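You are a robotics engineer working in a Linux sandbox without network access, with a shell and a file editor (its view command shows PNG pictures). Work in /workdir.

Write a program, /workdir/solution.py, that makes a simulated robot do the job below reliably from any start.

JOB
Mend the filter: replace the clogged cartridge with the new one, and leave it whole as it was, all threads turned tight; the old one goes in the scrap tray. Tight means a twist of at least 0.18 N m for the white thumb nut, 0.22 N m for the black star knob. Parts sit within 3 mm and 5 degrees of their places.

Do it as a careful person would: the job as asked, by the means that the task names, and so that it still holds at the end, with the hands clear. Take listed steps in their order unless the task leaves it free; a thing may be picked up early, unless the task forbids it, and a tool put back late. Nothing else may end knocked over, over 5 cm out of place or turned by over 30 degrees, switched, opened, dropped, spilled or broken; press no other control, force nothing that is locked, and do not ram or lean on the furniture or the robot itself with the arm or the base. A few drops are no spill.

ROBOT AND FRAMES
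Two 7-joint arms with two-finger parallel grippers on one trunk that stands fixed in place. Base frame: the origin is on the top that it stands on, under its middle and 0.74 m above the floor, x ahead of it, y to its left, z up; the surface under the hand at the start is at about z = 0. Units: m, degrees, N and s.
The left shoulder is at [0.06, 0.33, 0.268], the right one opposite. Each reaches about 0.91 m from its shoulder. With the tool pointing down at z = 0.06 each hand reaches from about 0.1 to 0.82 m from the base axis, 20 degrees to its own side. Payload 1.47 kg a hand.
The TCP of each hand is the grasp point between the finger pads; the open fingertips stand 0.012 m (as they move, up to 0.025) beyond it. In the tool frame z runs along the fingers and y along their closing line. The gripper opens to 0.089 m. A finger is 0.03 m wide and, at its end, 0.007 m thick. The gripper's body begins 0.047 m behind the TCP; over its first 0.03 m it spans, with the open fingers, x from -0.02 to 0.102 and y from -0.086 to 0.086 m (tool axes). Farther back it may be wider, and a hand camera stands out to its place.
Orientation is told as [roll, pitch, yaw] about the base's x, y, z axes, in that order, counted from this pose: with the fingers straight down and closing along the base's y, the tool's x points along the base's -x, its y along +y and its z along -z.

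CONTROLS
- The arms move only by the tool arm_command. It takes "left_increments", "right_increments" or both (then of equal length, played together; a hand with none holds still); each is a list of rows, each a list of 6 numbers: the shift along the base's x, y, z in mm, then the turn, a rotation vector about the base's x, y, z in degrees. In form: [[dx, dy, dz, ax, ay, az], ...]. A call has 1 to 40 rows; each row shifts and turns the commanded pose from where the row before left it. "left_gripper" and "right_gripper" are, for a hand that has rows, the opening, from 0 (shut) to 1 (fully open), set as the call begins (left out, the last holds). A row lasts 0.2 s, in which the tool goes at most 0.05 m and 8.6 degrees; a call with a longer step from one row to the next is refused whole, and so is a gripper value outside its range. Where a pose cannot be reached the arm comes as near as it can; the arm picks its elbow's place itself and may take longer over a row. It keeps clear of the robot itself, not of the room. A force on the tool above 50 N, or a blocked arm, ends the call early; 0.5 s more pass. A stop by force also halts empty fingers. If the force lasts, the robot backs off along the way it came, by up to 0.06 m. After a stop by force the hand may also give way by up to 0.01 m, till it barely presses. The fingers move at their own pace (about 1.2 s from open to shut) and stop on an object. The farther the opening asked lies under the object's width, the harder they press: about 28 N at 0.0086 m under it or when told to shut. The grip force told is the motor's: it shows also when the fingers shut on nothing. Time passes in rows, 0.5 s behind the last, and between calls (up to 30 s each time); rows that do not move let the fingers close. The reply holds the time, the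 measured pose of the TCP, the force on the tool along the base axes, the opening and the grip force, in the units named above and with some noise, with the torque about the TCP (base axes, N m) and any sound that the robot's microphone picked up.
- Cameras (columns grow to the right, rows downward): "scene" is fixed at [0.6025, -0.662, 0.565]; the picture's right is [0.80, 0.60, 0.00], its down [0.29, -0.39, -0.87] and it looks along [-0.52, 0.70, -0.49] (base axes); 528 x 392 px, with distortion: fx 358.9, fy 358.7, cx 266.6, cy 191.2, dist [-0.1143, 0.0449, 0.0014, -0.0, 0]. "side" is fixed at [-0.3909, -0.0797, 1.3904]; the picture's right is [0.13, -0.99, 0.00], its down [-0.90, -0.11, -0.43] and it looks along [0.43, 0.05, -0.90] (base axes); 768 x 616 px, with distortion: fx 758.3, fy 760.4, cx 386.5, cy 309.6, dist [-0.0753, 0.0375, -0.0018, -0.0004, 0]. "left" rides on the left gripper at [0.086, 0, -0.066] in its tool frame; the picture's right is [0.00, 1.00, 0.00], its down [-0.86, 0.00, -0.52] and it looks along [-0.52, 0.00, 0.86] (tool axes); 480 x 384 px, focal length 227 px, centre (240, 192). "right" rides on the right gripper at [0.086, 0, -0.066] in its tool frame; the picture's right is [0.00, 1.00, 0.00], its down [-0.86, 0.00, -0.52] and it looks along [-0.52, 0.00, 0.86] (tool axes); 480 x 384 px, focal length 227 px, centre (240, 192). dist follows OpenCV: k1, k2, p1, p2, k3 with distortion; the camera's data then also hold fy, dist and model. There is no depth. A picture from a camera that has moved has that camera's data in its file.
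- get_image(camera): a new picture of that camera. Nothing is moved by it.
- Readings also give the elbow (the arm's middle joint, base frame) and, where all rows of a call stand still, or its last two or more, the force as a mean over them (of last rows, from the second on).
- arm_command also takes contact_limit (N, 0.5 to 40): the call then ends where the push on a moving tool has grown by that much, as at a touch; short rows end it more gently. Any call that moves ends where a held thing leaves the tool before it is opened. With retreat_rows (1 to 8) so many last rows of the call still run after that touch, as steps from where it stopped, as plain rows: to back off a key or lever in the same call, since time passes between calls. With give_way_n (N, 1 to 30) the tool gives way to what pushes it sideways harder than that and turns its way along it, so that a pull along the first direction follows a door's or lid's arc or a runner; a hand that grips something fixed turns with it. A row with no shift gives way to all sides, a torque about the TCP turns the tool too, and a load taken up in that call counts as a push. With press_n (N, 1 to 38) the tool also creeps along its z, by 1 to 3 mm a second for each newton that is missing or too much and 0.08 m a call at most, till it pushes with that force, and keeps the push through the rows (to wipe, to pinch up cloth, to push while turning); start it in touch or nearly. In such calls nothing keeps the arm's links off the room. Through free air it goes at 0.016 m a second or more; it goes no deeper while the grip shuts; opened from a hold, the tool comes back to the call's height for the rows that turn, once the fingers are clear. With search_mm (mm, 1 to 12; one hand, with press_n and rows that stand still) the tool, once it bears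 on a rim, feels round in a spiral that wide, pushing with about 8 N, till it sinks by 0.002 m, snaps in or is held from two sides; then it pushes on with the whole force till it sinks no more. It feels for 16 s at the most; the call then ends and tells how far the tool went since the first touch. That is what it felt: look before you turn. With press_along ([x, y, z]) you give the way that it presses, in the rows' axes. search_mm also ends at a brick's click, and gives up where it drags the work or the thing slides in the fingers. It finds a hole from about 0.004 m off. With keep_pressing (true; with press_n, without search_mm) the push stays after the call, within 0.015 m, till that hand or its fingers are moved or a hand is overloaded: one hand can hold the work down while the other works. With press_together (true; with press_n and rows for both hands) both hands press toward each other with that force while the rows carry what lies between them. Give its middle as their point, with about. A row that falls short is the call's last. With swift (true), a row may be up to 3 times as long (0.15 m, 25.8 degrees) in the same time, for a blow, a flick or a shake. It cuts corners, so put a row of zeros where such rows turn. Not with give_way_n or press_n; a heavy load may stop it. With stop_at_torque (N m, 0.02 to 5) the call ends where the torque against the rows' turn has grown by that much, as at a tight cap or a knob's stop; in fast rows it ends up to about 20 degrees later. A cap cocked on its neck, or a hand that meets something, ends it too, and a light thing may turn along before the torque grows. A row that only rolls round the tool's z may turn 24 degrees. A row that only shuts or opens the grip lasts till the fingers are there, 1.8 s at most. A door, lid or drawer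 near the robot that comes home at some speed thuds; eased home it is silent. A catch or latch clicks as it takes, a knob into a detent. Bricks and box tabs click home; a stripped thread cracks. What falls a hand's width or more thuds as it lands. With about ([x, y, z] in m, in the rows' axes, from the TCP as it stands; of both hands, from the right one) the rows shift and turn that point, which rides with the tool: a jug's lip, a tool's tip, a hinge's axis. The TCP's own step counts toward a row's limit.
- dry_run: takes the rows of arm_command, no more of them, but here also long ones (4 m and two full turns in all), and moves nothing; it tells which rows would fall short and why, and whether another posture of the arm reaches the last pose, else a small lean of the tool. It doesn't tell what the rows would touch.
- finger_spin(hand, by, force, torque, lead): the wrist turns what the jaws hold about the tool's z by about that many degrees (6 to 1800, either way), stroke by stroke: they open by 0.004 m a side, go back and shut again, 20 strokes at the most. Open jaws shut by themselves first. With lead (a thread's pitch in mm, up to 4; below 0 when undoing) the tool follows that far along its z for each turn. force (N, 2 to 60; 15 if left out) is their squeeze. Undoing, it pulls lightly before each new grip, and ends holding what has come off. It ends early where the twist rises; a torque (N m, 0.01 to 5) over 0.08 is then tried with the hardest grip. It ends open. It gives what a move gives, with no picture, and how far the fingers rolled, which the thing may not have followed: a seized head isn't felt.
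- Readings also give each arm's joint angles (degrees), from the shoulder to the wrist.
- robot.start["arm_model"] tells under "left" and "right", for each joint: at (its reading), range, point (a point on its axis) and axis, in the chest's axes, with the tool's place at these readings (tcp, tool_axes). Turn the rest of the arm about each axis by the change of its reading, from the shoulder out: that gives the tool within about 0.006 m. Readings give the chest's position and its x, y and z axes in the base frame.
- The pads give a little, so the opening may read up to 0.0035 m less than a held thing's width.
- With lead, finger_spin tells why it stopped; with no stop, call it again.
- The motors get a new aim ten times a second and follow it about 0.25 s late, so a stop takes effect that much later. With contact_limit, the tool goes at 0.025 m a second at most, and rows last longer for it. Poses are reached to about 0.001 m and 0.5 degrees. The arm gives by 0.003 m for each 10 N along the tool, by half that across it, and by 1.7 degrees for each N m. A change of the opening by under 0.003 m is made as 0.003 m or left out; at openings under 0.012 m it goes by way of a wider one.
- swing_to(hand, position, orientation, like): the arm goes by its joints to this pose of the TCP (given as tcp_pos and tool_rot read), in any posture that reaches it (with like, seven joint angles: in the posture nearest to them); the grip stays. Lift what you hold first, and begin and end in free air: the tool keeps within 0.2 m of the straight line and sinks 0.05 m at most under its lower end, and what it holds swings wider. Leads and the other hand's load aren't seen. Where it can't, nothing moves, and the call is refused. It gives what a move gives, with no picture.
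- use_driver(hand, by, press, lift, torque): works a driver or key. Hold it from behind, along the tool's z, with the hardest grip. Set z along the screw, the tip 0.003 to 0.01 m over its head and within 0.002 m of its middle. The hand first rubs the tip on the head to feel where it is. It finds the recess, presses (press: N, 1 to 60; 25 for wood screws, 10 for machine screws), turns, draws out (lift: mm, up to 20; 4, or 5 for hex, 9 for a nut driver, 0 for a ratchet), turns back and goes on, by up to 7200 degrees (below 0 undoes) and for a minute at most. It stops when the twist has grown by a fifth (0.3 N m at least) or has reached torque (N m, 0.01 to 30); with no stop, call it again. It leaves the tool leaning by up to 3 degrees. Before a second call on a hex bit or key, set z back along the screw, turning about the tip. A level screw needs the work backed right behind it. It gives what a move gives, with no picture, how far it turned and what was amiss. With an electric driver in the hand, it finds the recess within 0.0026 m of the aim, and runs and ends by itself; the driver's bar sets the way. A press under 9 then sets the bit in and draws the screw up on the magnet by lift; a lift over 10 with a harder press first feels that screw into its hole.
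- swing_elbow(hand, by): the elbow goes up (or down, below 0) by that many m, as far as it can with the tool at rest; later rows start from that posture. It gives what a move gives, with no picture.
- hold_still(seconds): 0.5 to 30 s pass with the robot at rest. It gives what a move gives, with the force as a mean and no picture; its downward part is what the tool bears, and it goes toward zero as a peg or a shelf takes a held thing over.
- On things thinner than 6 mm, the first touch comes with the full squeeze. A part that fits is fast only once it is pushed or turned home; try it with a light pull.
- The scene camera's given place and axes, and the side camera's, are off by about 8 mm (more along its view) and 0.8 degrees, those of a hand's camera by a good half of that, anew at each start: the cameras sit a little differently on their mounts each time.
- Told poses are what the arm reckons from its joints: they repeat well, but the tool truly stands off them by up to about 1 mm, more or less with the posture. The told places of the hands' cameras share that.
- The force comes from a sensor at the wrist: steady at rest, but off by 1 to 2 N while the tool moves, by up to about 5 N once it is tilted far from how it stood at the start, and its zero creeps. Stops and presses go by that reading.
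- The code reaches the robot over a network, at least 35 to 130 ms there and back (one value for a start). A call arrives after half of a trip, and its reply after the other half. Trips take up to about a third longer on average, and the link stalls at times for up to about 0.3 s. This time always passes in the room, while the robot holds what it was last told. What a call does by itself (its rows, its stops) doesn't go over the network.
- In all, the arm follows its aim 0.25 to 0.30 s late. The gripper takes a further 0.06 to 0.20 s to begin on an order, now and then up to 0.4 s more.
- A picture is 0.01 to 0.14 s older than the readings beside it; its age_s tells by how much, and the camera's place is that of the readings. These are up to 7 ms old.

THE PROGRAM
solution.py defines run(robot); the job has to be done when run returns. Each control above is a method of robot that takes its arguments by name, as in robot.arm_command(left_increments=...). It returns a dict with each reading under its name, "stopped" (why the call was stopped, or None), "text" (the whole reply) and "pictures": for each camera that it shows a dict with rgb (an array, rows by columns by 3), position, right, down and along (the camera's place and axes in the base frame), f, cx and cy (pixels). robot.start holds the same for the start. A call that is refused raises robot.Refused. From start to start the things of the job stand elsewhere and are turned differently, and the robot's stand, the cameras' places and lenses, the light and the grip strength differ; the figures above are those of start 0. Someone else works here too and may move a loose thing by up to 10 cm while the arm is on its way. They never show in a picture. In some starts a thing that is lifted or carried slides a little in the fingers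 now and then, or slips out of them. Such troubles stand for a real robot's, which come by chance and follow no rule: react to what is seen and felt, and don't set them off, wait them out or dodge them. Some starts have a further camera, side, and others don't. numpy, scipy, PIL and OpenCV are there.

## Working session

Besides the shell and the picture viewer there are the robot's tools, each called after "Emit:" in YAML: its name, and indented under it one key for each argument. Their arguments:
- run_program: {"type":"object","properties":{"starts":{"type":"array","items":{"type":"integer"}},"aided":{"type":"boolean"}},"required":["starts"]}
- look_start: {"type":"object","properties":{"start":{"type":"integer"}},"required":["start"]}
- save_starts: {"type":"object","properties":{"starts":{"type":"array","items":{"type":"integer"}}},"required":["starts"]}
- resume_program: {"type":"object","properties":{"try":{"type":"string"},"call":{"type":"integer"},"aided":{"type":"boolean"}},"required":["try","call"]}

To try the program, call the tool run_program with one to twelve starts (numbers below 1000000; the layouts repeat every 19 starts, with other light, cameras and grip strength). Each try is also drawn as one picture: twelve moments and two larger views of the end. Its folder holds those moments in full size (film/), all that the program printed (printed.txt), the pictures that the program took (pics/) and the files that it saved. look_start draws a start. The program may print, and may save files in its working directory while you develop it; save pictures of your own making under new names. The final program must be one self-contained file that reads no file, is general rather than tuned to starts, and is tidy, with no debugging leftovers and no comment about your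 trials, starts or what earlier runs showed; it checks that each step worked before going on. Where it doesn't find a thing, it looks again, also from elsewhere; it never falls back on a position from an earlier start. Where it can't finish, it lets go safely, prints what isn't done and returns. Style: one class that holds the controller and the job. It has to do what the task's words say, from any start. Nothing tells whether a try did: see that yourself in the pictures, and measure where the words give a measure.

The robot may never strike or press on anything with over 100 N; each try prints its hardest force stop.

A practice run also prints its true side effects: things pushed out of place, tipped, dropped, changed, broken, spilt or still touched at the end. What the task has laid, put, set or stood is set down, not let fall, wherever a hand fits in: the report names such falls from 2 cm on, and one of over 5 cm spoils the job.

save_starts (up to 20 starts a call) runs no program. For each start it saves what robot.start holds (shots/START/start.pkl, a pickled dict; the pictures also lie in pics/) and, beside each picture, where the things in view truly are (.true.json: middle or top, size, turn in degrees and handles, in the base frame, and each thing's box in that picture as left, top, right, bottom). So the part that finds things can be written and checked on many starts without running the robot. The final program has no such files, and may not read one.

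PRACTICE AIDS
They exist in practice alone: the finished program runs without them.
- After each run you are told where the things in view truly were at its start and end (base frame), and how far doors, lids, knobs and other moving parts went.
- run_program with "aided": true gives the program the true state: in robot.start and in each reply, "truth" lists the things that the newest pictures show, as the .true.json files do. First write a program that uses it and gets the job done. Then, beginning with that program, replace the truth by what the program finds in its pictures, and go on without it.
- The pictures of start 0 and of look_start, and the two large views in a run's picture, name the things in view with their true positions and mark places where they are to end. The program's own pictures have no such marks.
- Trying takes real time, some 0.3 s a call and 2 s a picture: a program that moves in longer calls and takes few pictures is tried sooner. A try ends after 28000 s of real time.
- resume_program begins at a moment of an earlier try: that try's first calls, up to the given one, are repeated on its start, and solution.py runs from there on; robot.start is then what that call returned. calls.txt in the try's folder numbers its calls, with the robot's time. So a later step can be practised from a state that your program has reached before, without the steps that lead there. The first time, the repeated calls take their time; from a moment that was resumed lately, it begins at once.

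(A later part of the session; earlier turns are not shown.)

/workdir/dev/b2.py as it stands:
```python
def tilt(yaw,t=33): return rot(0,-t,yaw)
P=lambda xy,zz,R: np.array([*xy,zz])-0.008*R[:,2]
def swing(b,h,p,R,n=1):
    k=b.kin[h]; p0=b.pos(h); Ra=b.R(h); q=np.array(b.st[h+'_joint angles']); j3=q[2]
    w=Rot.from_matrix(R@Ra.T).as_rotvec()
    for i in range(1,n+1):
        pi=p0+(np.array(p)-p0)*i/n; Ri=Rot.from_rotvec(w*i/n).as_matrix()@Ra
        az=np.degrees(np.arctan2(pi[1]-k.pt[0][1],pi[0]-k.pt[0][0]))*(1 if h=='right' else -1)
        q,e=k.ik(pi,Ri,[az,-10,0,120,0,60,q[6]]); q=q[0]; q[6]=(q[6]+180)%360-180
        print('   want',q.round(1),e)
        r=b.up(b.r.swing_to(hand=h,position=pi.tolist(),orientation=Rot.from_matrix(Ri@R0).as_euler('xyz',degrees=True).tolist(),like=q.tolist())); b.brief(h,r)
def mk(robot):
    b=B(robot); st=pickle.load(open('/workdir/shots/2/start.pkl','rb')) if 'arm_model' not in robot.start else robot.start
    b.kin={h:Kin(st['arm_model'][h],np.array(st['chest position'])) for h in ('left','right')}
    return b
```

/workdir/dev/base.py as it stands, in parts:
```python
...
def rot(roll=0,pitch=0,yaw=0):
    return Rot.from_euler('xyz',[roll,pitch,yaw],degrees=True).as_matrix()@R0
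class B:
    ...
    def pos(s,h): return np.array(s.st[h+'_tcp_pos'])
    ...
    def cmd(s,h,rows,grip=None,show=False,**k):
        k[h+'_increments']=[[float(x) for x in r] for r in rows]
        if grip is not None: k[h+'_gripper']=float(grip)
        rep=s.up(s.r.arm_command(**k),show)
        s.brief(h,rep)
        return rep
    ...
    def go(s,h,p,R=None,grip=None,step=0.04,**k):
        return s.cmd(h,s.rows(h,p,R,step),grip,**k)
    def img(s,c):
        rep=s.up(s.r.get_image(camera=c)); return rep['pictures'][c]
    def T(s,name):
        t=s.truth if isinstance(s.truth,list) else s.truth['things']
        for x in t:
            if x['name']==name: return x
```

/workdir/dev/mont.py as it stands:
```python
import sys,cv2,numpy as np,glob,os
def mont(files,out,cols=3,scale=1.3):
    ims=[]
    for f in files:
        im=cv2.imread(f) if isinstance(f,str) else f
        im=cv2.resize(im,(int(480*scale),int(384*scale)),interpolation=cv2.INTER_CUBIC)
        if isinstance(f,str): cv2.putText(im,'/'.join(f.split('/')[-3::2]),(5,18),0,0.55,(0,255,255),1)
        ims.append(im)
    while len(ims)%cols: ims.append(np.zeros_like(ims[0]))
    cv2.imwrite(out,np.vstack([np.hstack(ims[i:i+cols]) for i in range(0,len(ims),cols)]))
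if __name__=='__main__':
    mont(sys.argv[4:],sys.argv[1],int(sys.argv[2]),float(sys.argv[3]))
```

```bash
cd /workdir; cat runs/017_start2/printed.txt | cut -c1-260
```

```text
  t 743.4 right [0.2194, -0.0301, 0.2101] [0.1, 0.3, 117.6] F [0.7, -0.2, 0.2] M [0.02, 0.1, 0.01] op 0.0424 0.1 J [18.3, -31.7, 39.2, 142.6, 21.3, 64.8, 105.9] stop None
   want [ 61.9 -24.3   0.  143.6   0.   60.7  51.9] [9.37076076e-17]
  t 745.3 right [0.2204, -0.0299, 0.2103] [0.1, -0.2, -170.0] F [0.7, 0.0, 0.6] M [0.0, 0.11, 0.02] op 0.0424 0.1 J [59.7, -24.0, 1.9, 143.3, 1.0, 61.0, 51.0] stop None
  t 746.6 right [0.2195, -0.0299, 0.1263] [0.2, -0.3, -170.1] F [0.6, -0.2, 0.7] M [0.02, 0.1, 0.01] op 0.0424 0.1 J [58.8, -15.9, 3.2, 151.5, 1.4, 44.7, 51.0] stop None
0.2 the twist at the wrist rose to the torque asked for 1.0 2 759.5
  t 759.5 right [0.2193, -0.0302, 0.1262] [0.1, -0.2, -172.9] F [0.8, 0.1, 0.2] M [-0.03, 0.13, 0.02] op 0.0424 0.0 J [57.8, -16.0, 4.2, 151.6, 1.8, 44.6, 53.4] stop the twist at the wrist rose to the torque asked for
time: 759.5
left_tcp_pos: [0.3499, 0.3798, 0.5501]
left_tool_rot: [0.0, -0.1, 0.0]
left_contact_force: [-0.6, 0.5, 0.3]
left_mean force: [-0.64, 0.54, 0.28]
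left_moment: [-0.07, -0.09, 0.0]
left_opening: 0.0888
left_grasp_force: 0.1
left_joint angles: [61.6, -29.5, -37.1, 78.0, -21.2, 124.4, -164.1]
left_elbow: [0.0359, 0.44, 0.5441]
right_tcp_pos: [0.2193, -0.0302, 0.1262]
right_tool_rot: [0.1, -0.2, -172.9]
right_contact_force: [0.8, 0.1, 0.2]
right_mean force: [0.62, 0.1, 0.14]
right_moment: [-0.03, 0.13, 0.02]
right_opening: 0.0424
right_grasp_force: 0.0
right_joint angles: [57.8, -16.0, 4.2, 151.6, 1.8, 44.6, 53.4]
right_elbow: [0.0408, -0.3541, 0.564]
chest position: [-0.0001, 0.0001, 0.268]
chest axes: [[1.0, 0.0, 0.0], [0.0, 1.0, 0.0], [0.0, 0.0, 1.0]]
fingers rolled: 1.0
strokes: 2
stopped: the twist at the wrist rose to the torque asked for
   nut {'name': 'white thumb nut', 'centre': [0.22, -0.03, 0.104], 'size': [0.04, 0.04, 0.02], 'yaw': 167.0, 'tilt': 0, 'foot_top_z': [0.094, 0.114]}
0.26 the twist at the wrist rose to the torque asked for 7.0 2 773.2
  t 773.2 right [0.2192, -0.0302, 0.1261] [0.1, -0.3, 174.1] F [0.7, -0.1, 0.3] M [0.0, 0.11, 0.02] op 0.0412 0.1 J [55.2, -16.1, 6.9, 151.7, 3.0, 44.5, 65.5] stop the twist at the wrist rose to the torque asked for
   nut {'name': 'white thumb nut', 'centre': [0.22, -0.03, 0.104], 'size': [0.04, 0.04, 0.02], 'yaw': 158.0, 'tilt': 0, 'foot_top_z': [0.094, 0.114]}
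0.26 the twist at the wrist rose to the torque asked for 1.0 2 785.9
  t 785.9 right [0.2194, -0.0302, 0.126] [0.1, -0.3, 171.7] F [0.6, 0.0, 0.3] M [-0.01, 0.1, 0.01] op 0.0412 0.1 J [54.2, -16.1, 7.8, 151.7, 3.4, 44.5, 67.6] stop the twist at the wrist rose to the torque asked for
   nut {'name': 'white thumb nut', 'centre': [0.22, -0.03, 0.104], 'size': [0.04, 0.04, 0.02], 'yaw': 156.0, 'tilt': 0, 'foot_top_z': [0.094, 0.114]}
0.3 the twist at the wrist rose to the torque asked for 1.0 2 798.7
  t 798.7 right [0.2196, -0.0302, 0.1258] [0.2, -0.3, 168.1] F [0.4, -0.4, 0.2] M [0.05, 0.07, 0.01] op 0.0412 0.0 J [53.1, -16.0, 8.8, 151.6, 3.8, 44.6, 70.8] stop the twist at the wrist rose to the torque asked for
   nut {'name': 'white thumb nut', 'centre': [0.22, -0.03, 0.104], 'size': [0.04, 0.04, 0.02], 'yaw': 152.0, 'tilt': 0, 'foot_top_z': [0.094, 0.114]}
0.35 the twist at the wrist rose to the torque asked for 1.0 2 811.4
  t 811.4 right [0.2191, -0.0302, 0.1257] [0.1, -0.5, 165.5] F [0.7, -0.1, 0.1] M [0.01, 0.11, 0.01] op 0.0412 0.0 J [52.3, -16.1, 9.7, 151.7, 4.4, 44.6, 72.9] stop the twist at the wrist rose to the torque asked for
   nut {'name': 'white thumb nut', 'centre': [0.22, -0.03, 0.104], 'size': [0.04, 0.04, 0.02], 'yaw': 149.0, 'tilt': 0, 'foot_top_z': [0.094, 0.114]}
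0.4 the twist at the wrist rose to the torque asked for 1.0 2 824.3
  t 824.3 right [0.2182, -0.0296, 0.1253] [0.1, -0.5, 159.5] F [0.6, -0.1, 0.2] M [0.02, 0.11, 0.01] op 0.0412 0.1 J [50.9, -16.2, 11.3, 151.7, 5.1, 44.5, 78.6] stop the twist at the wrist rose to the torque asked for
   nut {'name': 'white thumb nut', 'centre': [0.22, -0.03, 0.104], 'size': [0.04, 0.04, 0.02], 'yaw': 146.0, 'tilt': 0, 'foot_top_z': [0.094, 0.114]}
0.5 None 90.0 2 833.5
  t 833.5 right [0.2206, -0.0281, 0.125] [0.2, 0.0, 69.4] F [0.6, -0.2, 0.3] M [0.02, 0.1, 0.03] op 0.0412 0.0 J [23.4, -19.5, 39.0, 150.9, 17.4, 45.9, 159.1] stop None
   nut {'name': 'white thumb nut', 'centre': [0.22, -0.03, 0.104], 'size': [0.04, 0.04, 0.02], 'yaw': 144.0, 'tilt': 0, 'foot_top_z': [0.094, 0.114]}
0.7 None 90.0 2 848.5
  t 848.5 right [0.2218, -0.0274, 0.1253] [0.3, 0.3, 40.4] F [0.9, 0.0, 0.2] M [0.0, 0.14, 0.02] op 0.0412 0.0 J [1.1, -29.5, 60.6, 149.2, 33.6, 51.8, 175.3] stop None
   nut {'name': 'white thumb nut', 'centre': [0.22, -0.03, 0.104], 'size': [0.04, 0.04, 0.02], 'yaw': 144.0, 'tilt': 0, 'foot_top_z': [0.094, 0.114]}
1.0 None 90.0 2 870.6
  t 870.6 right [0.2207, -0.0299, 0.1267] [0.7, -0.1, 70.4] F [0.8, 0.2, -0.2] M [-0.03, 0.13, 0.02] op 0.0412 0.1 J [7.3, -26.6, 54.5, 150.3, 29.4, 49.9, 148.4] stop None
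time: 870.6
left_tcp_pos: [0.3499, 0.3798, 0.5501]
left_tool_rot: [0.0, -0.1, 0.0]
left_contact_force: [-0.5, 0.4, 0.5]
left_mean force: [-0.49, 0.4, 0.54]
left_moment: [-0.06, -0.1, 0.0]
left_opening: 0.0888
left_grasp_force: 0.0
left_joint angles: [61.6, -29.5, -37.1, 78.0, -21.2, 124.4, -164.1]
left_elbow: [0.0359, 0.44, 0.5441]
right_tcp_pos: [0.2207, -0.0299, 0.1267]
right_tool_rot: [0.7, -0.1, 70.4]
right_contact_force: [0.8, 0.2, -0.2]
right_mean force: [0.4, 0.2, -0.43]
right_moment: [-0.03, 0.13, 0.02]
right_opening: 0.0412
right_grasp_force: 0.1
right_joint angles: [7.3, -26.6, 54.5, 150.3, 29.4, 49.9, 148.4]
right_elbow: [-0.0491, -0.301, 0.5438]
chest position: [-0.0001, 0.0001, 0.268]
chest axes: [[1.0, 0.0, 0.0], [0.0, 1.0, 0.0], [0.0, 0.0, 1.0]]
fingers rolled: 90.0
strokes: 2
   nut {'name': 'white thumb nut', 'centre': [0.22, -0.03, 0.104], 'size': [0.04, 0.04, 0.02], 'yaw': 144.0, 'tilt': 0, 'foot_top_z': [0.094, 0.114]}
```

```bash
cd /workdir; tail -3 runs/017_start2/calls.txt; cat > dev/e2.py <<'EOF'
def run(robot):
    b=mk(robot)
    h='right'
    z=[0]*6
    b.go(h,[0.22,-0.03,0.24])
    b.cmd(h,[z],grip=0.75)
    swing(b,h,[0.221,0.13,0.24],rot(0,0,-90))
    b.img(h); be=b.T('clear filter bell'); print(be)
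    c=be['centre']
    b.go(h,[c[0],c[1],0.16]); b.img(h)
    b.go(h,[c[0],c[1],0.12],contact_limit=5)
    b.cmd(h,[z],grip=0); b.img(h)
    b.go(h,[c[0],c[1],0.30]); b.img(h); print(b.T('clear filter bell'))
    swing(b,h,[0.22,-0.03,0.30],rot(0,0,-90)); b.img(h); print(b.T('clear filter bell'))
    b.go(h,[0.22,-0.03,0.19],contact_limit=4); b.img(h); print(b.T('clear filter bell'))
    b.go(h,[0.22,-0.03,0.14],contact_limit=4); b.img(h); print(b.T('clear filter bell'))
    b.cmd(h,[z],grip=0.75);b.img(h); print(b.T('clear filter bell'))
    b.go(h,[0.22,-0.03,0.24]); b.img(h)
    k=b.T('black star knob') ; print(k)
    c=[0.27,-0.199]
    swing(b,h,[c[0],c[1],0.24],rot(0,0,-90)); b.img(h)
    b.go(h,[c[0],c[1],0.09]); b.img(h)
    b.go(h,[c[0],c[1],0.033],contact_limit=5); b.img(h)
    b.cmd(h,[z],grip=0); b.img(h)
    b.go(h,[c[0],c[1],0.24]); b.img(h); print(b.T('black star knob'))
    swing(b,h,[0.22,-0.03,0.24],rot(0,0,-150)); b.img(h); print(b.T('black star knob'))
EOF
cat dev/base.py dev/kin.py dev/b2.py dev/e2.py > solution.py
```

```text
207 848.7 s get_image
208 870.6 s finger_spin
209 870.7 s get_image
```

Emit:
resume_program:
  try: "017_start2"
  call: 209
  aided: true

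```text
start 2: the program ran to its end; ended at 909 s after 33 calls; force stops 0; side effects: filter knob is still touched; picture: runs/018_start2/film.png
truly, at the start (base frame, m): cartridge middle [0.238, -0.319, 0.03], turned 156.0 degrees; clear filter bell middle [0.22, -0.03, 0.091], turned -90.0 degrees; white thumb nut middle [0.22, -0.03, 0.104], turned -90.0 degrees; black star knob middle [0.22, -0.03, 0.161], turned -90.0 degrees; clogged cartridge middle [0.22, -0.03, 0.064], turned -90.0 degrees; filter scrap top [0.24, 0.305, 0.004], turned -90.0 degrees; leaflet middle [0.47, -0.115, 0.133], turned -94.0 degrees; scrap tray middle [0.24, 0.305, 0.015], turned -90.0 degrees
truly, at the end (base frame, m): cartridge middle [0.221, -0.03, 0.064], turned -145.0 degrees; clear filter bell middle [0.216, -0.032, 0.097], turned -86.0 degrees; white thumb nut middle [0.22, -0.03, 0.104], turned 144.0 degrees; black star knob middle [0.221, -0.03, 0.221], turned 30.0 degrees; clogged cartridge middle [0.24, 0.305, 0.034], turned -95.0 degrees; filter scrap top [0.24, 0.305, 0.004], turned -90.0 degrees; leaflet middle [0.47, -0.115, 0.133], turned -94.0 degrees; scrap tray middle [0.24, 0.305, 0.015], turned -90.0 degrees
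.4] M [-0.06, 0.11, 0.01] op 0.032 27.6 J [59.6, -22.5, 2.3, 146.5, 0.9, 55.8, -28.7] stop stopped in row 1 (right hand): the force on the tool changed by as much as was asked; the commanded pose now lies on the row's line, as far along as the tool got
{'name': 'clear filter bell', 'centre': [0.221, -0.029, 0.122], 'size': [0.086, 0.086, 0.113], 'yaw': -90.0, 'tilt': 0, 'foot_top_z': [0.065, 0.178]}
  t 894.8 right [0.2202, -0.0297, 0.1846] [0.2, 0.1, -90.0] F [0.9, 0.3, 0.2] M [-0.05, 0.14, 0.02] op 0.0664 0.1 J [59.6, -22.5, 2.3, 146.5, 0.9, 55.8, -28.7] stop None
{'name': 'clear filter bell', 'centre': [0.216, -0.032, 0.097], 'size': [0.086, 0.086, 0.113], 'yaw': -86.0, 'tilt': 5, 'foot_top_z': [0.036, 0.158]}
  t 895.9 right [0.2197, -0.0301, 0.2398] [0.3, 0.1, -90.0] F [0.9, 0.4, -0.1] M [-0.06, 0.16, 0.02] op 0.0664 0.0 J [59.2, -26.1, 2.5, 140.0, 1.0, 65.9, -28.9] stop None
{'name': 'black star knob', 'centre': [0.27, -0.199, 0.014], 'size': [0.038, 0.038, 0.028], 'yaw': 90.0, 'tilt': 0, 'foot_top_z': [0.0, 0.028]}
   want [ 31.9 -47.1   0.  153.    0.   74.1 -58.1] [1.69561755e-16]
  t 897.5 right [0.2699, -0.1997, 0.2404] [0.2, 0.2, -90.0] F [1.2, 0.2, 0.1] M [-0.03, 0.18, 0.01] op 0.0664 0.0 J [32.1, -47.6, -0.3, 153.2, -0.1, 74.1, -58.0] stop None
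  t 899.0 right [0.2693, -0.1981, 0.0895] [0.0, -0.1, -90.0] F [1.0, 0.1, 0.1] M [-0.02, 0.16, 0.03] op 0.0664 0.0 J [32.4, -32.1, -0.1, 171.1, -0.2, 41.0, -57.6] stop None
  t 902.1 right [0.2707, -0.1994, 0.0335] [0.2, 0.1, -90.0] F [1.0, 0.3, 0.4] M [-0.05, 0.15, 0.02] op 0.0664 0.1 J [32.1, -17.1, -0.5, 173.7, -0.4, 23.2, -57.9] stop None
  t 903.8 right [0.2705, -0.1995, 0.0335] [0.2, 0.1, -90.0] F [1.0, 0.0, 0.6] M [-0.03, 0.16, 0.02] op 0.0384 27.3 J [32.1, -17.2, -0.5, 173.7, -0.4, 23.2, -57.9] stop None
  t 905.8 right [0.27, -0.199, 0.2388] [0.1, 0.0, -90.0] F [1.1, 0.1, -0.5] M [-0.03, 0.15, 0.02] op 0.0384 27.9 J [32.4, -47.2, -0.3, 153.2, -0.3, 73.9, -57.7] stop None
{'name': 'black star knob', 'centre': [0.27, -0.198, 0.22], 'size': [0.038, 0.038, 0.028], 'yaw': 90.0, 'tilt': 0, 'foot_top_z': [0.206, 0.234]}
   want [ 61.9 -25.9   0.  139.8   0.   66.1  31.9] [1.74326809e-16]
  t 908.6 right [0.2199, -0.0298, 0.2398] [0.0, 0.0, -150.0] F [1.0, -0.2, -0.2] M [0.01, 0.15, 0.02] op 0.0384 27.9 J [59.8, -25.9, 1.9, 139.7, 0.8, 66.1, 31.2] stop None
{'name': 'black star knob', 'centre': [0.221, -0.03, 0.221], 'size': [0.038, 0.038, 0.028], 'yaw': 30.0, 'tilt': 0, 'foot_top_z': [0.207, 0.235]}
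```

```bash
cd /workdir; cat runs/018_start2/printed.txt | cut -c1-260; tail -3 runs/018_start2/calls.txt
```

```text
  t 872.0 right [0.22, -0.03, 0.2405] [0.6, -0.3, 70.4] F [0.7, -0.2, -0.1] M [0.02, 0.12, 0.02] op 0.0412 0.1 J [10.0, -37.1, 42.9, 138.4, 26.2, 72.4, 147.7] stop None
  t 873.4 right [0.2202, -0.0301, 0.2404] [0.6, -0.1, 70.4] F [0.7, 0.2, -0.1] M [-0.03, 0.1, 0.01] op 0.0664 0.1 J [9.9, -37.0, 42.9, 138.3, 26.1, 72.5, 147.7] stop None
   want [ 70.7   2.9   0.  111.5   0.   65.6 -19.3] [2.09862364e-16]
  t 877.6 right [0.2205, 0.1304, 0.2402] [0.1, 0.0, -90.1] F [1.0, 0.1, 0.0] M [-0.01, 0.14, 0.03] op 0.0664 0.1 J [55.8, 3.1, 15.3, 111.4, -1.0, 65.6, -18.3] stop None
{'name': 'clear filter bell', 'centre': [0.221, 0.13, 0.057], 'size': [0.086, 0.086, 0.113], 'yaw': -90.0, 'tilt': 0, 'foot_top_z': [0.0, 0.113]}
  t 878.9 right [0.2214, 0.13, 0.1607] [0.1, 0.0, -90.1] F [1.2, 0.3, 0.4] M [-0.03, 0.19, 0.0] op 0.0664 0.0 J [55.5, 7.9, 15.6, 119.3, -2.8, 53.1, -17.2] stop None
  t 881.4 right [0.2212, 0.1295, 0.1196] [0.1, 0.0, -90.1] F [1.0, 0.0, 0.3] M [0.0, 0.14, 0.02] op 0.0664 0.0 J [55.6, 11.7, 15.5, 122.1, -4.4, 46.7, -16.0] stop None
  t 883.1 right [0.2211, 0.1296, 0.1197] [0.1, 0.0, -90.1] F [0.4, 0.2, 0.4] M [-0.02, 0.14, 0.02] op 0.032 28.6 J [55.6, 11.7, 15.5, 122.1, -4.4, 46.7, -16.0] stop None
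  t 884.9 right [0.2216, 0.1299, 0.2993] [0.0, -0.1, -90.1] F [0.9, -0.1, -1.4] M [-0.01, 0.12, 0.02] op 0.032 27.9 J [53.8, 1.8, 17.1, 103.2, -0.6, 75.2, -18.8] stop None
{'name': 'clear filter bell', 'centre': [0.222, 0.131, 0.237], 'size': [0.086, 0.086, 0.113], 'yaw': -90.0, 'tilt': 0, 'foot_top_z': [0.18, 0.294]}
   want [ 61.9 -27.2   0.  130.9   0.   76.3 -28.1] [4.02720913e-16]
  t 886.5 right [0.2198, -0.0303, 0.3001] [0.2, 0.1, -90.1] F [1.0, 0.4, -1.2] M [-0.06, 0.14, 0.02] op 0.032 28.3 J [60.4, -27.4, 1.3, 131.1, 0.5, 76.2, -28.5] stop None
{'name': 'clear filter bell', 'centre': [0.22, -0.03, 0.237], 'size': [0.086, 0.086, 0.113], 'yaw': -90.0, 'tilt': 0, 'foot_top_z': [0.181, 0.294]}
  t 891.6 right [0.2202, -0.0296, 0.19] [0.2, 0.1, -90.0] F [1.2, 0.1, -0.8] M [-0.01, 0.19, 0.02] op 0.032 27.9 J [59.7, -22.9, 2.2, 145.9, 0.8, 56.8, -28.7] stop None
{'name': 'clear filter bell', 'centre': [0.221, -0.029, 0.127], 'size': [0.086, 0.086, 0.113], 'yaw': -90.0, 'tilt': 0, 'foot_top_z': [0.071, 0.184]}
  t 893.0 right [0.2202, -0.0297, 0.1847] [0.2, 0.1, -90.0] F [0.2, -0.7, -0.4] M [-0.06, 0.11, 0.01] op 0.032 27.6 J [59.6, -22.5, 2.3, 146.5, 0.9, 55.8, -28.7] stop stopped in row 1 (right hand): the force on the tool changed by as much as was asked; the com
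{'name': 'clear filter bell', 'centre': [0.221, -0.029, 0.122], 'size': [0.086, 0.086, 0.113], 'yaw': -90.0, 'tilt': 0, 'foot_top_z': [0.065, 0.178]}
  t 894.8 right [0.2202, -0.0297, 0.1846] [0.2, 0.1, -90.0] F [0.9, 0.3, 0.2] M [-0.05, 0.14, 0.02] op 0.0664 0.1 J [59.6, -22.5, 2.3, 146.5, 0.9, 55.8, -28.7] stop None
{'name': 'clear filter bell', 'centre': [0.216, -0.032, 0.097], 'size': [0.086, 0.086, 0.113], 'yaw': -86.0, 'tilt': 5, 'foot_top_z': [0.036, 0.158]}
  t 895.9 right [0.2197, -0.0301, 0.2398] [0.3, 0.1, -90.0] F [0.9, 0.4, -0.1] M [-0.06, 0.16, 0.02] op 0.0664 0.0 J [59.2, -26.1, 2.5, 140.0, 1.0, 65.9, -28.9] stop None
{'name': 'black star knob', 'centre': [0.27, -0.199, 0.014], 'size': [0.038, 0.038, 0.028], 'yaw': 90.0, 'tilt': 0, 'foot_top_z': [0.0, 0.028]}
   want [ 31.9 -47.1   0.  153.    0.   74.1 -58.1] [1.69561755e-16]
  t 897.5 right [0.2699, -0.1997, 0.2404] [0.2, 0.2, -90.0] F [1.2, 0.2, 0.1] M [-0.03, 0.18, 0.01] op 0.0664 0.0 J [32.1, -47.6, -0.3, 153.2, -0.1, 74.1, -58.0] stop None
  t 899.0 right [0.2693, -0.1981, 0.0895] [0.0, -0.1, -90.0] F [1.0, 0.1, 0.1] M [-0.02, 0.16, 0.03] op 0.0664 0.0 J [32.4, -32.1, -0.1, 171.1, -0.2, 41.0, -57.6] stop None
  t 902.1 right [0.2707, -0.1994, 0.0335] [0.2, 0.1, -90.0] F [1.0, 0.3, 0.4] M [-0.05, 0.15, 0.02] op 0.0664 0.1 J [32.1, -17.1, -0.5, 173.7, -0.4, 23.2, -57.9] stop None
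  t 903.8 right [0.2705, -0.1995, 0.0335] [0.2, 0.1, -90.0] F [1.0, 0.0, 0.6] M [-0.03, 0.16, 0.02] op 0.0384 27.3 J [32.1, -17.2, -0.5, 173.7, -0.4, 23.2, -57.9] stop None
  t 905.8 right [0.27, -0.199, 0.2388] [0.1, 0.0, -90.0] F [1.1, 0.1, -0.5] M [-0.03, 0.15, 0.02] op 0.0384 27.9 J [32.4, -47.2, -0.3, 153.2, -0.3, 73.9, -57.7] stop None
{'name': 'black star knob', 'centre': [0.27, -0.198, 0.22], 'size': [0.038, 0.038, 0.028], 'yaw': 90.0, 'tilt': 0, 'foot_top_z': [0.206, 0.234]}
   want [ 61.9 -25.9   0.  139.8   0.   66.1  31.9] [1.74326809e-16]
  t 908.6 right [0.2199, -0.0298, 0.2398] [0.0, 0.0, -150.0] F [1.0, -0.2, -0.2] M [0.01, 0.15, 0.02] op 0.0384 27.9 J [59.8, -25.9, 1.9, 139.7, 0.8, 66.1, 31.2] stop None
{'name': 'black star knob', 'centre': [0.221, -0.03, 0.221], 'size': [0.038, 0.038, 0.028], 'yaw': 30.0, 'tilt': 0, 'foot_top_z': [0.207, 0.235]}
240 906.0 s get_image
241 908.6 s swing_to
242 908.7 s get_image
```

```bash
cd /workdir; sed -n 208,232p runs/018_start2/calls.txt; ls runs/018_start2/pics/*.png; python3 dev/mont.py v/a.png 4 1.0 $(ls runs/018_start2/pics/*right.png | head -16)
```

```text
208 870.6 s finger_spin
209 870.7 s get_image
210 872.0 s arm_command
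211 873.4 s arm_command
212 877.6 s swing_to
213 877.7 s get_image
214 878.9 s arm_command
215 879.0 s get_image
216 881.4 s arm_command
217 883.1 s arm_command
218 883.2 s get_image
219 884.9 s arm_command
220 885.0 s get_image
221 886.5 s swing_to
222 886.6 s get_image
223 891.6 s arm_command
224 891.8 s get_image
225 893.0 s arm_command
226 893.1 s get_image
227 894.8 s arm_command
228 894.9 s get_image
229 895.9 s arm_command
230 896.0 s get_image
231 897.5 s swing_to
232 897.6 s get_image
runs/018_start2/pics/249_right.png
runs/018_start2/pics/254_right.png
runs/018_start2/pics/256_right.png
runs/018_start2/pics/259_right.png
runs/018_start2/pics/261_right.png
runs/018_start2/pics/263_right.png
runs/018_start2/pics/265_right.png
runs/018_start2/pics/267_right.png
runs/018_start2/pics/269_right.png
runs/018_start2/pics/271_right.png
runs/018_start2/pics/273_right.png
runs/018_start2/pics/275_right.png
runs/018_start2/pics/277_right.png
runs/018_start2/pics/279_right.png
runs/018_start2/pics/281_right.png
runs/018_start2/pics/283_right.png
```

View /workdir/v/a.png

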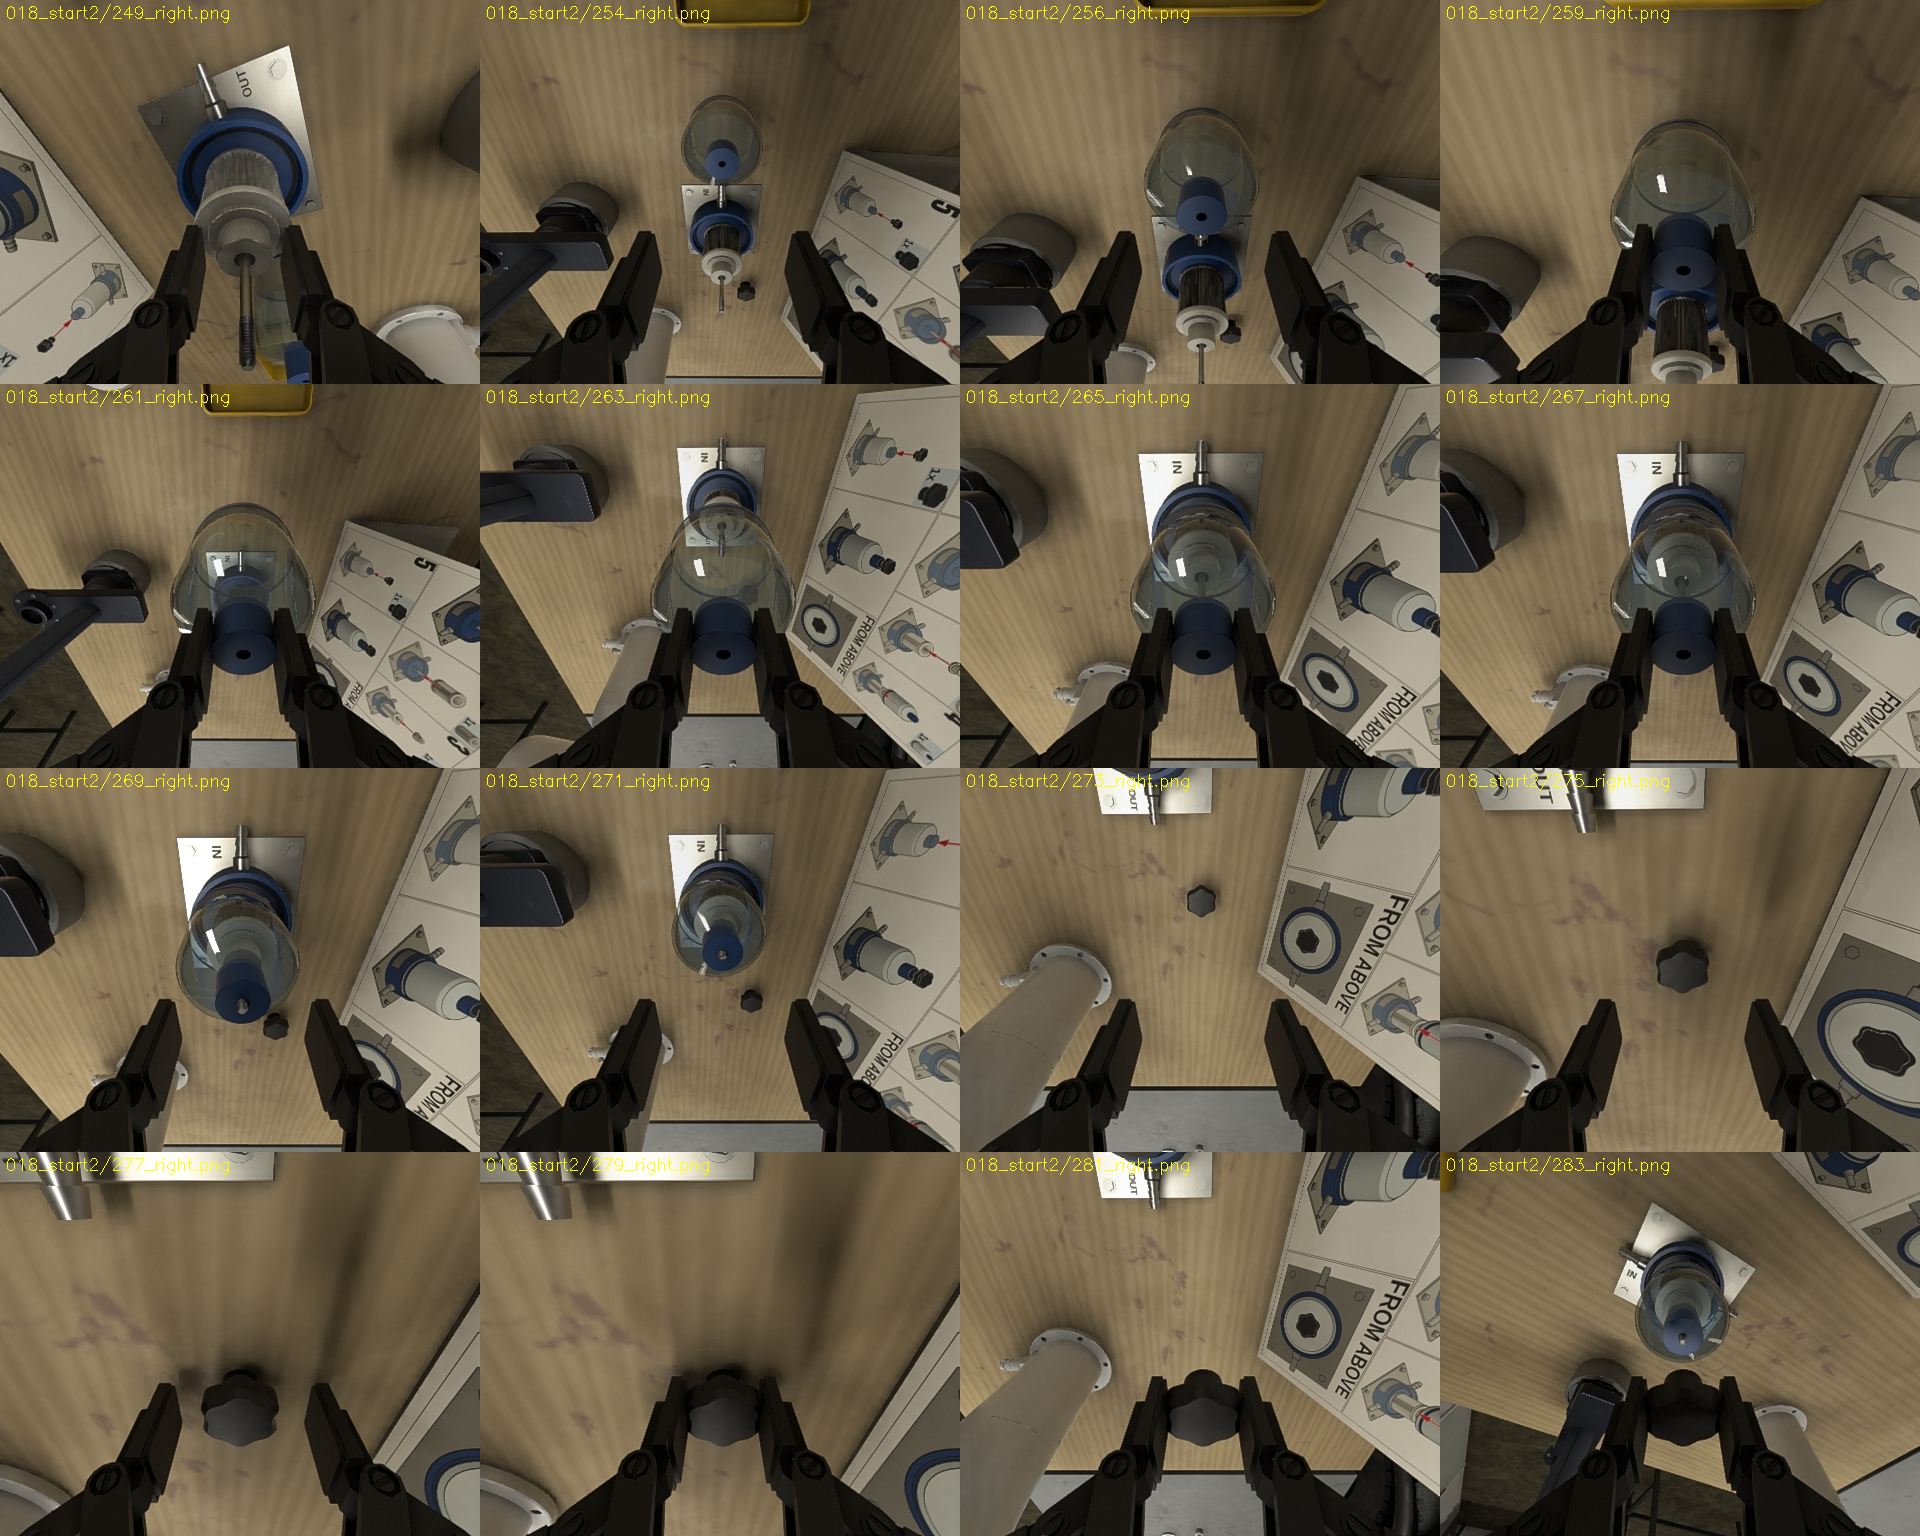

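```bash
cd /workdir; cat > dev/e2.py <<'EOF'
def run(robot):
    b=mk(robot)
    h='right'
    z=[0]*6
    b.brief=lambda h,r:None
    for dx,dy in [(-1,-1),(0,0),(1,1),(-2,-1),(-3,-1),(-4,-1),(-6,-1),(2,-1),(4,-1),(-1,2),(-1,4),(-1,-3),(-1,-5)]:
        c=np.array([0.22,-0.03])+np.array([dx,dy])/1000
        b.go(h,[*c,0.2]); b.go(h,[*c,0.2])
        f0=np.array(b.st[h+'_contact_force'])
        b.img(h); t0=b.T('clear filter bell')
        r=b.go(h,[*c,0.14],contact_limit=4)
        b.img(h); t=b.T('clear filter bell')
        print((dx,dy),t0['centre'],'->',b.pos(h),(np.array(b.st[h+'_contact_force'])-f0).round(1),b.st[h+'_moment'],t['centre'],t['tilt'],r['stopped'] is not None)
        b.cmd(h,[[0,0,(0.2-b.pos(h)[2])*500,0,0,0]]*2)
EOF
cat dev/base.py dev/kin.py dev/b2.py dev/e2.py > solution.py
```

```text
(no output)
```

Emit:
resume_program:
  try: "018_start2"
  call: 222
  aided: true

```text
start 2: the program ran to its end; ended at 950 s after 78 calls; force stops 0; side effects: filter bell is still touched; picture: runs/019_start2/film.png
truly, at the start (base frame, m): cartridge middle [0.238, -0.319, 0.03], turned 156.0 degrees; clear filter bell middle [0.22, -0.03, 0.091], turned -90.0 degrees; white thumb nut middle [0.22, -0.03, 0.104], turned -90.0 degrees; black star knob middle [0.22, -0.03, 0.161], turned -90.0 degrees; clogged cartridge middle [0.22, -0.03, 0.064], turned -90.0 degrees; filter scrap top [0.24, 0.305, 0.004], turned -90.0 degrees; leaflet middle [0.47, -0.115, 0.133], turned -94.0 degrees; scrap tray middle [0.24, 0.305, 0.015], turned -90.0 degrees
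truly, at the end (base frame, m): cartridge middle [0.221, -0.03, 0.064], turned -145.0 degrees; clear filter bell middle [0.219, -0.035, 0.136], turned -90.0 degrees; white thumb nut middle [0.22, -0.03, 0.104], turned 144.0 degrees; black star knob middle [0.27, -0.199, 0.014], turned 90.0 degrees; clogged cartridge middle [0.24, 0.305, 0.034], turned -95.0 degrees; filter scrap top [0.24, 0.305, 0.004], turned -90.0 degrees; leaflet middle [0.47, -0.115, 0.133], turned -94.0 degrees; scrap tray middle [0.24, 0.305, 0.015], turned -90.0 degrees
(-1, -1) [0.219, -0.03, 0.137] -> [ 0.2194 -0.03    0.1535] [-0.4 -0.3  1.7] [-0.03, 0.12, 0.02] [0.22, -0.029, 0.091] 0 True
(0, 0) [0.221, -0.029, 0.137] -> [ 0.2195 -0.0294  0.1535] [-0.3 -0.2  1.6] [0.0, 0.22, 0.04] [0.22, -0.029, 0.091] 0 True
(1, 1) [0.222, -0.029, 0.137] -> [ 0.2208 -0.0293  0.1852] [ 0.1 -0.1 -0.1] [-0.04, 0.18, 0.03] [0.221, -0.029, 0.122] 0 True
(-2, -1) [0.218, -0.031, 0.137] -> [ 0.2185 -0.0307  0.1809] [0.7 0.1 0.1] [0.0, 0.1, 0.02] [0.219, -0.03, 0.118] 0 True
(-3, -1) [0.218, -0.03, 0.137] -> [ 0.2178 -0.0306  0.1851] [ 2.  -0.1  0.6] [-0.05, 0.12, 0.02] [0.218, -0.03, 0.122] 0 True
(-4, -1) [0.216, -0.03, 0.137] -> [ 0.2168 -0.0308  0.1865] [2.2 0.3 0.8] [-0.03, 0.1, 0.01] [0.218, -0.03, 0.124] 0 True
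(-6, -1) [0.214, -0.03, 0.137] -> [ 0.2136 -0.0315  0.1894] [-0.4  0.   1.5] [-0.02, 0.16, 0.03] [0.214, -0.031, 0.127] 0 True
(2, -1) [0.222, -0.031, 0.137] -> [ 0.221  -0.0306  0.1847] [-1.1  0.1  0.2] [-0.02, 0.21, 0.02] [0.221, -0.03, 0.122] 0 True
(4, -1) [0.224, -0.03, 0.137] -> [ 0.2231 -0.0309  0.1877] [-0.5 -0.2  0.1] [-0.01, 0.18, 0.02] [0.223, -0.03, 0.125] 0 True
(-1, 2) [0.219, -0.028, 0.137] -> [ 0.2196 -0.0281  0.1863] [-0.1 -0.3  0.3] [0.0, 0.17, 0.01] [0.22, -0.028, 0.123] 0 True
(-1, 4) [0.219, -0.025, 0.137] -> [ 0.2186 -0.0256  0.1893] [-0.3 -0.2  1.7] [-0.02, 0.18, 0.02] [0.219, -0.026, 0.126] 1 True
(-1, -3) [0.219, -0.033, 0.138] -> [ 0.2196 -0.032   0.1845] [0.6 2.3 0.5] [0.07, 0.16, 0.02] [0.22, -0.032, 0.122] 1 True
(-1, -5) [0.219, -0.035, 0.138] -> [ 0.2197 -0.0341  0.188 ] [0.3 2.6 1.4] [0.04, 0.17, 0.02] [0.22, -0.034, 0.125] 1 True
```

```bash
cd /workdir; cat runs/019_start2/printed.txt | cut -c1-260
```

```text
(-1, -1) [0.219, -0.03, 0.137] -> [ 0.2194 -0.03    0.1535] [-0.4 -0.3  1.7] [-0.03, 0.12, 0.02] [0.22, -0.029, 0.091] 0 True
(0, 0) [0.221, -0.029, 0.137] -> [ 0.2195 -0.0294  0.1535] [-0.3 -0.2  1.6] [0.0, 0.22, 0.04] [0.22, -0.029, 0.091] 0 True
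(1, 1) [0.222, -0.029, 0.137] -> [ 0.2208 -0.0293  0.1852] [ 0.1 -0.1 -0.1] [-0.04, 0.18, 0.03] [0.221, -0.029, 0.122] 0 True
(-2, -1) [0.218, -0.031, 0.137] -> [ 0.2185 -0.0307  0.1809] [0.7 0.1 0.1] [0.0, 0.1, 0.02] [0.219, -0.03, 0.118] 0 True
(-3, -1) [0.218, -0.03, 0.137] -> [ 0.2178 -0.0306  0.1851] [ 2.  -0.1  0.6] [-0.05, 0.12, 0.02] [0.218, -0.03, 0.122] 0 True
(-4, -1) [0.216, -0.03, 0.137] -> [ 0.2168 -0.0308  0.1865] [2.2 0.3 0.8] [-0.03, 0.1, 0.01] [0.218, -0.03, 0.124] 0 True
(-6, -1) [0.214, -0.03, 0.137] -> [ 0.2136 -0.0315  0.1894] [-0.4  0.   1.5] [-0.02, 0.16, 0.03] [0.214, -0.031, 0.127] 0 True
(2, -1) [0.222, -0.031, 0.137] -> [ 0.221  -0.0306  0.1847] [-1.1  0.1  0.2] [-0.02, 0.21, 0.02] [0.221, -0.03, 0.122] 0 True
(4, -1) [0.224, -0.03, 0.137] -> [ 0.2231 -0.0309  0.1877] [-0.5 -0.2  0.1] [-0.01, 0.18, 0.02] [0.223, -0.03, 0.125] 0 True
(-1, 2) [0.219, -0.028, 0.137] -> [ 0.2196 -0.0281  0.1863] [-0.1 -0.3  0.3] [0.0, 0.17, 0.01] [0.22, -0.028, 0.123] 0 True
(-1, 4) [0.219, -0.025, 0.137] -> [ 0.2186 -0.0256  0.1893] [-0.3 -0.2  1.7] [-0.02, 0.18, 0.02] [0.219, -0.026, 0.126] 1 True
(-1, -3) [0.219, -0.033, 0.138] -> [ 0.2196 -0.032   0.1845] [0.6 2.3 0.5] [0.07, 0.16, 0.02] [0.22, -0.032, 0.122] 1 True
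(-1, -5) [0.219, -0.035, 0.138] -> [ 0.2197 -0.0341  0.188 ] [0.3 2.6 1.4] [0.04, 0.17, 0.02] [0.22, -0.034, 0.125] 1 True
```

```bash
cd /workdir; cat > dev/e2.py <<'EOF'
def run(robot):
    b=mk(robot)
    h='right'
    z=[0]*6
    b.brief=lambda h,r:None
    for mode,kw,n in [('give',dict(press_n=6,give_way_n=1),15),('search',dict(press_n=8,search_mm=5),5),('press',dict(press_n=10),15)]:
      for dx,dy in [(2,0),(-4,0),(0,3),(0,-5)]:
        c=np.array([0.2196,-0.0298])+np.array([dx,dy])/1000
        b.go(h,[*c,0.2],rot(0,0,-90)); b.go(h,[*c,0.2],rot(0,0,-90))
        f0=np.array(b.st[h+'_contact_force'])
        b.img(h); t0=b.T('clear filter bell')
        r=b.go(h,[*c,0.14],contact_limit=3); p1=b.pos(h); tt=b.st['time']
        r=b.cmd(h,[z]*n,**kw)
        b.img(h); t=b.T('clear filter bell')
        print(mode,(dx,dy),t0['centre'],p1,'->',b.pos(h),b.st[h+'_tool_rot'],(np.array(b.st[h+'_contact_force'])-f0).round(1),t['centre'],t['tilt'],round(b.st['time']-tt,1),r['stopped'])
        b.cmd(h,[[0,0,(0.2-b.pos(h)[2])*500,0,0,0]]*2)
EOF
cat dev/base.py dev/kin.py dev/b2.py dev/e2.py > solution.py
```

```text
(no output)
```

Emit:
resume_program:
  try: "018_start2"
  call: 222
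  aided: true

```text
start 2: the program ran to its end; ended at 988 s after 84 calls; force stops 0; side effects: filter bell is still touched; picture: runs/020_start2/film.png
truly, at the start (base frame, m): cartridge middle [0.238, -0.319, 0.03], turned 156.0 degrees; clear filter bell middle [0.22, -0.03, 0.091], turned -90.0 degrees; white thumb nut middle [0.22, -0.03, 0.104], turned -90.0 degrees; black star knob middle [0.22, -0.03, 0.161], turned -90.0 degrees; clogged cartridge middle [0.22, -0.03, 0.064], turned -90.0 degrees; filter scrap top [0.24, 0.305, 0.004], turned -90.0 degrees; leaflet middle [0.47, -0.115, 0.133], turned -94.0 degrees; scrap tray middle [0.24, 0.305, 0.015], turned -90.0 degrees
truly, at the end (base frame, m): cartridge middle [0.221, -0.03, 0.064], turned -145.0 degrees; clear filter bell middle [0.22, -0.038, 0.135], turned -90.0 degrees; white thumb nut middle [0.22, -0.03, 0.104], turned 144.0 degrees; black star knob middle [0.27, -0.199, 0.014], turned 90.0 degrees; clogged cartridge middle [0.24, 0.305, 0.034], turned -95.0 degrees; filter scrap top [0.24, 0.305, 0.004], turned -90.0 degrees; leaflet middle [0.47, -0.115, 0.133], turned -94.0 degrees; scrap tray middle [0.24, 0.305, 0.015], turned -90.0 degrees
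give (2, 0) [0.222, -0.029, 0.137] [ 0.2216 -0.0304  0.1856] -> [ 0.2205 -0.0306  0.1551] [-0.1, -0.1, -90.0] [-0.1  0.1  0. ] [0.221, -0.03, 0.092] 0 3.7 None
give (-4, 0) [0.216, -0.029, 0.137] [ 0.2162 -0.0292  0.1876] -> [ 0.2187 -0.0306  0.1654] [-0.1, -0.1, -90.0] [0. 0. 0.] [0.219, -0.03, 0.102] 0 3.6 None
give (0, 3) [0.22, -0.027, 0.137] [ 0.2192 -0.0268  0.1879] -> [ 0.2195 -0.0304  0.1682] [-0.1, -0.4, -90.0] [ 0.4 -0.2  0. ] [0.22, -0.032, 0.105] 4 3.7 None
give (0, -5) [0.22, -0.037, 0.137] [ 0.2195 -0.0341  0.1889] -> [ 0.219  -0.0312  0.1656] [0.1, 0.1, -90.0] [-0.1  0.1  0.2] [0.219, -0.033, 0.103] 3 3.6 None
search (2, 0) [0.222, -0.031, 0.137] [ 0.2213 -0.0299  0.1853] -> [ 0.2195 -0.0306  0.1593] [0.7, 0.3, -90.0] [0.2 0.1 1.5] [0.22, -0.032, 0.097] 3 3.8 stopped in row 5 (right hand): it sank and bears again, or is held from two sides; the commanded pose is now the measured one
search (-4, 0) [0.216, -0.033, 0.137] [ 0.2169 -0.0299  0.1868] -> [ 0.2196 -0.0305  0.1594] [-0.1, -0.2, -90.0] [0.1 0.2 1.8] [0.22, -0.033, 0.097] 4 4.1 stopped in row 5 (right hand): it sank and bears again, or is held from two sides; the commanded pose is now the measured one
search (0, 3) [0.219, -0.029, 0.137] [ 0.2197 -0.0267  0.1874] -> [ 0.2196 -0.0311  0.1595] [0.0, -0.1, -90.0] [0.2 0.2 1.6] [0.22, -0.035, 0.097] 6 4.6 stopped in row 5 (right hand): it sank and bears again, or is held from two sides; the commanded pose is now the measured one
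search (0, -5) [0.22, -0.038, 0.137] [ 0.2196 -0.035   0.1898] -> [ 0.2194 -0.0307  0.159 ] [0.0, 0.8, -89.8] [ 0.1 -0.9  1.5] [0.22, -0.032, 0.097] 3 4.5 stopped in row 5 (right hand): it sank and bears again, or is held from two sides; the commanded pose is now the measured one
press (2, 0) [0.222, -0.032, 0.137] [ 0.221  -0.0299  0.1848] -> [ 0.2204 -0.0306  0.1595] [0.3, -0.4, -89.8] [-5.4 -4.1  6.5] [0.221, -0.033, 0.097] 4 3.7 None
press (-4, 0) [0.216, -0.031, 0.137] [ 0.2162 -0.0292  0.1879] -> [ 0.2189 -0.0302  0.1731] [0.2, 0.4, -90.1] [ 7.1 -4.   2.2] [0.219, -0.032, 0.111] 3 3.6 None
press (0, 3) [0.22, -0.029, 0.138] [ 0.2198 -0.0268  0.1873] -> [ 0.2194 -0.0271  0.1846] [-0.1, 0.0, -89.8] [-0.1 -5.4  8.7] [0.22, -0.033, 0.123] 9 3.6 None
press (0, -5) [0.22, -0.038, 0.138] [ 0.2203 -0.0354  0.1898] -> [ 0.2197 -0.0312  0.1654] [-0.3, 0.4, -89.6] [-1.2  7.4  2.5] [0.22, -0.033, 0.103] 3 3.7 None
```

```bash
cd /workdir; cat runs/020_start2/printed.txt | cut -c1-360
```

```text
give (2, 0) [0.222, -0.029, 0.137] [ 0.2216 -0.0304  0.1856] -> [ 0.2205 -0.0306  0.1551] [-0.1, -0.1, -90.0] [-0.1  0.1  0. ] [0.221, -0.03, 0.092] 0 3.7 None
give (-4, 0) [0.216, -0.029, 0.137] [ 0.2162 -0.0292  0.1876] -> [ 0.2187 -0.0306  0.1654] [-0.1, -0.1, -90.0] [0. 0. 0.] [0.219, -0.03, 0.102] 0 3.6 None
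give (0, 3) [0.22, -0.027, 0.137] [ 0.2192 -0.0268  0.1879] -> [ 0.2195 -0.0304  0.1682] [-0.1, -0.4, -90.0] [ 0.4 -0.2  0. ] [0.22, -0.032, 0.105] 4 3.7 None
give (0, -5) [0.22, -0.037, 0.137] [ 0.2195 -0.0341  0.1889] -> [ 0.219  -0.0312  0.1656] [0.1, 0.1, -90.0] [-0.1  0.1  0.2] [0.219, -0.033, 0.103] 3 3.6 None
search (2, 0) [0.222, -0.031, 0.137] [ 0.2213 -0.0299  0.1853] -> [ 0.2195 -0.0306  0.1593] [0.7, 0.3, -90.0] [0.2 0.1 1.5] [0.22, -0.032, 0.097] 3 3.8 stopped in row 5 (right hand): it sank and bears again, or is held from two sides; the commanded pose is now the measured one
search (-4, 0) [0.216, -0.033, 0.137] [ 0.2169 -0.0299  0.1868] -> [ 0.2196 -0.0305  0.1594] [-0.1, -0.2, -90.0] [0.1 0.2 1.8] [0.22, -0.033, 0.097] 4 4.1 stopped in row 5 (right hand): it sank and bears again, or is held from two sides; the commanded pose is now the measured one
search (0, 3) [0.219, -0.029, 0.137] [ 0.2197 -0.0267  0.1874] -> [ 0.2196 -0.0311  0.1595] [0.0, -0.1, -90.0] [0.2 0.2 1.6] [0.22, -0.035, 0.097] 6 4.6 stopped in row 5 (right hand): it sank and bears again, or is held from two sides; the commanded pose is now the measured one
search (0, -5) [0.22, -0.038, 0.137] [ 0.2196 -0.035   0.1898] -> [ 0.2194 -0.0307  0.159 ] [0.0, 0.8, -89.8] [ 0.1 -0.9  1.5] [0.22, -0.032, 0.097] 3 4.5 stopped in row 5 (right hand): it sank and bears again, or is held from two sides; the commanded pose is now the measured one
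press (2, 0) [0.222, -0.032, 0.137] [ 0.221  -0.0299  0.1848] -> [ 0.2204 -0.0306  0.1595] [0.3, -0.4, -89.8] [-5.4 -4.1  6.5] [0.221, -0.033, 0.097] 4 3.7 None
press (-4, 0) [0.216, -0.031, 0.137] [ 0.2162 -0.0292  0.1879] -> [ 0.2189 -0.0302  0.1731] [0.2, 0.4, -90.1] [ 7.1 -4.   2.2] [0.219, -0.032, 0.111] 3 3.6 None
press (0, 3) [0.22, -0.029, 0.138] [ 0.2198 -0.0268  0.1873] -> [ 0.2194 -0.0271  0.1846] [-0.1, 0.0, -89.8] [-0.1 -5.4  8.7] [0.22, -0.033, 0.123] 9 3.6 None
press (0, -5) [0.22, -0.038, 0.138] [ 0.2203 -0.0354  0.1898] -> [ 0.2197 -0.0312  0.1654] [-0.3, 0.4, -89.6] [-1.2  7.4  2.5] [0.22, -0.033, 0.103] 3 3.7 None
```

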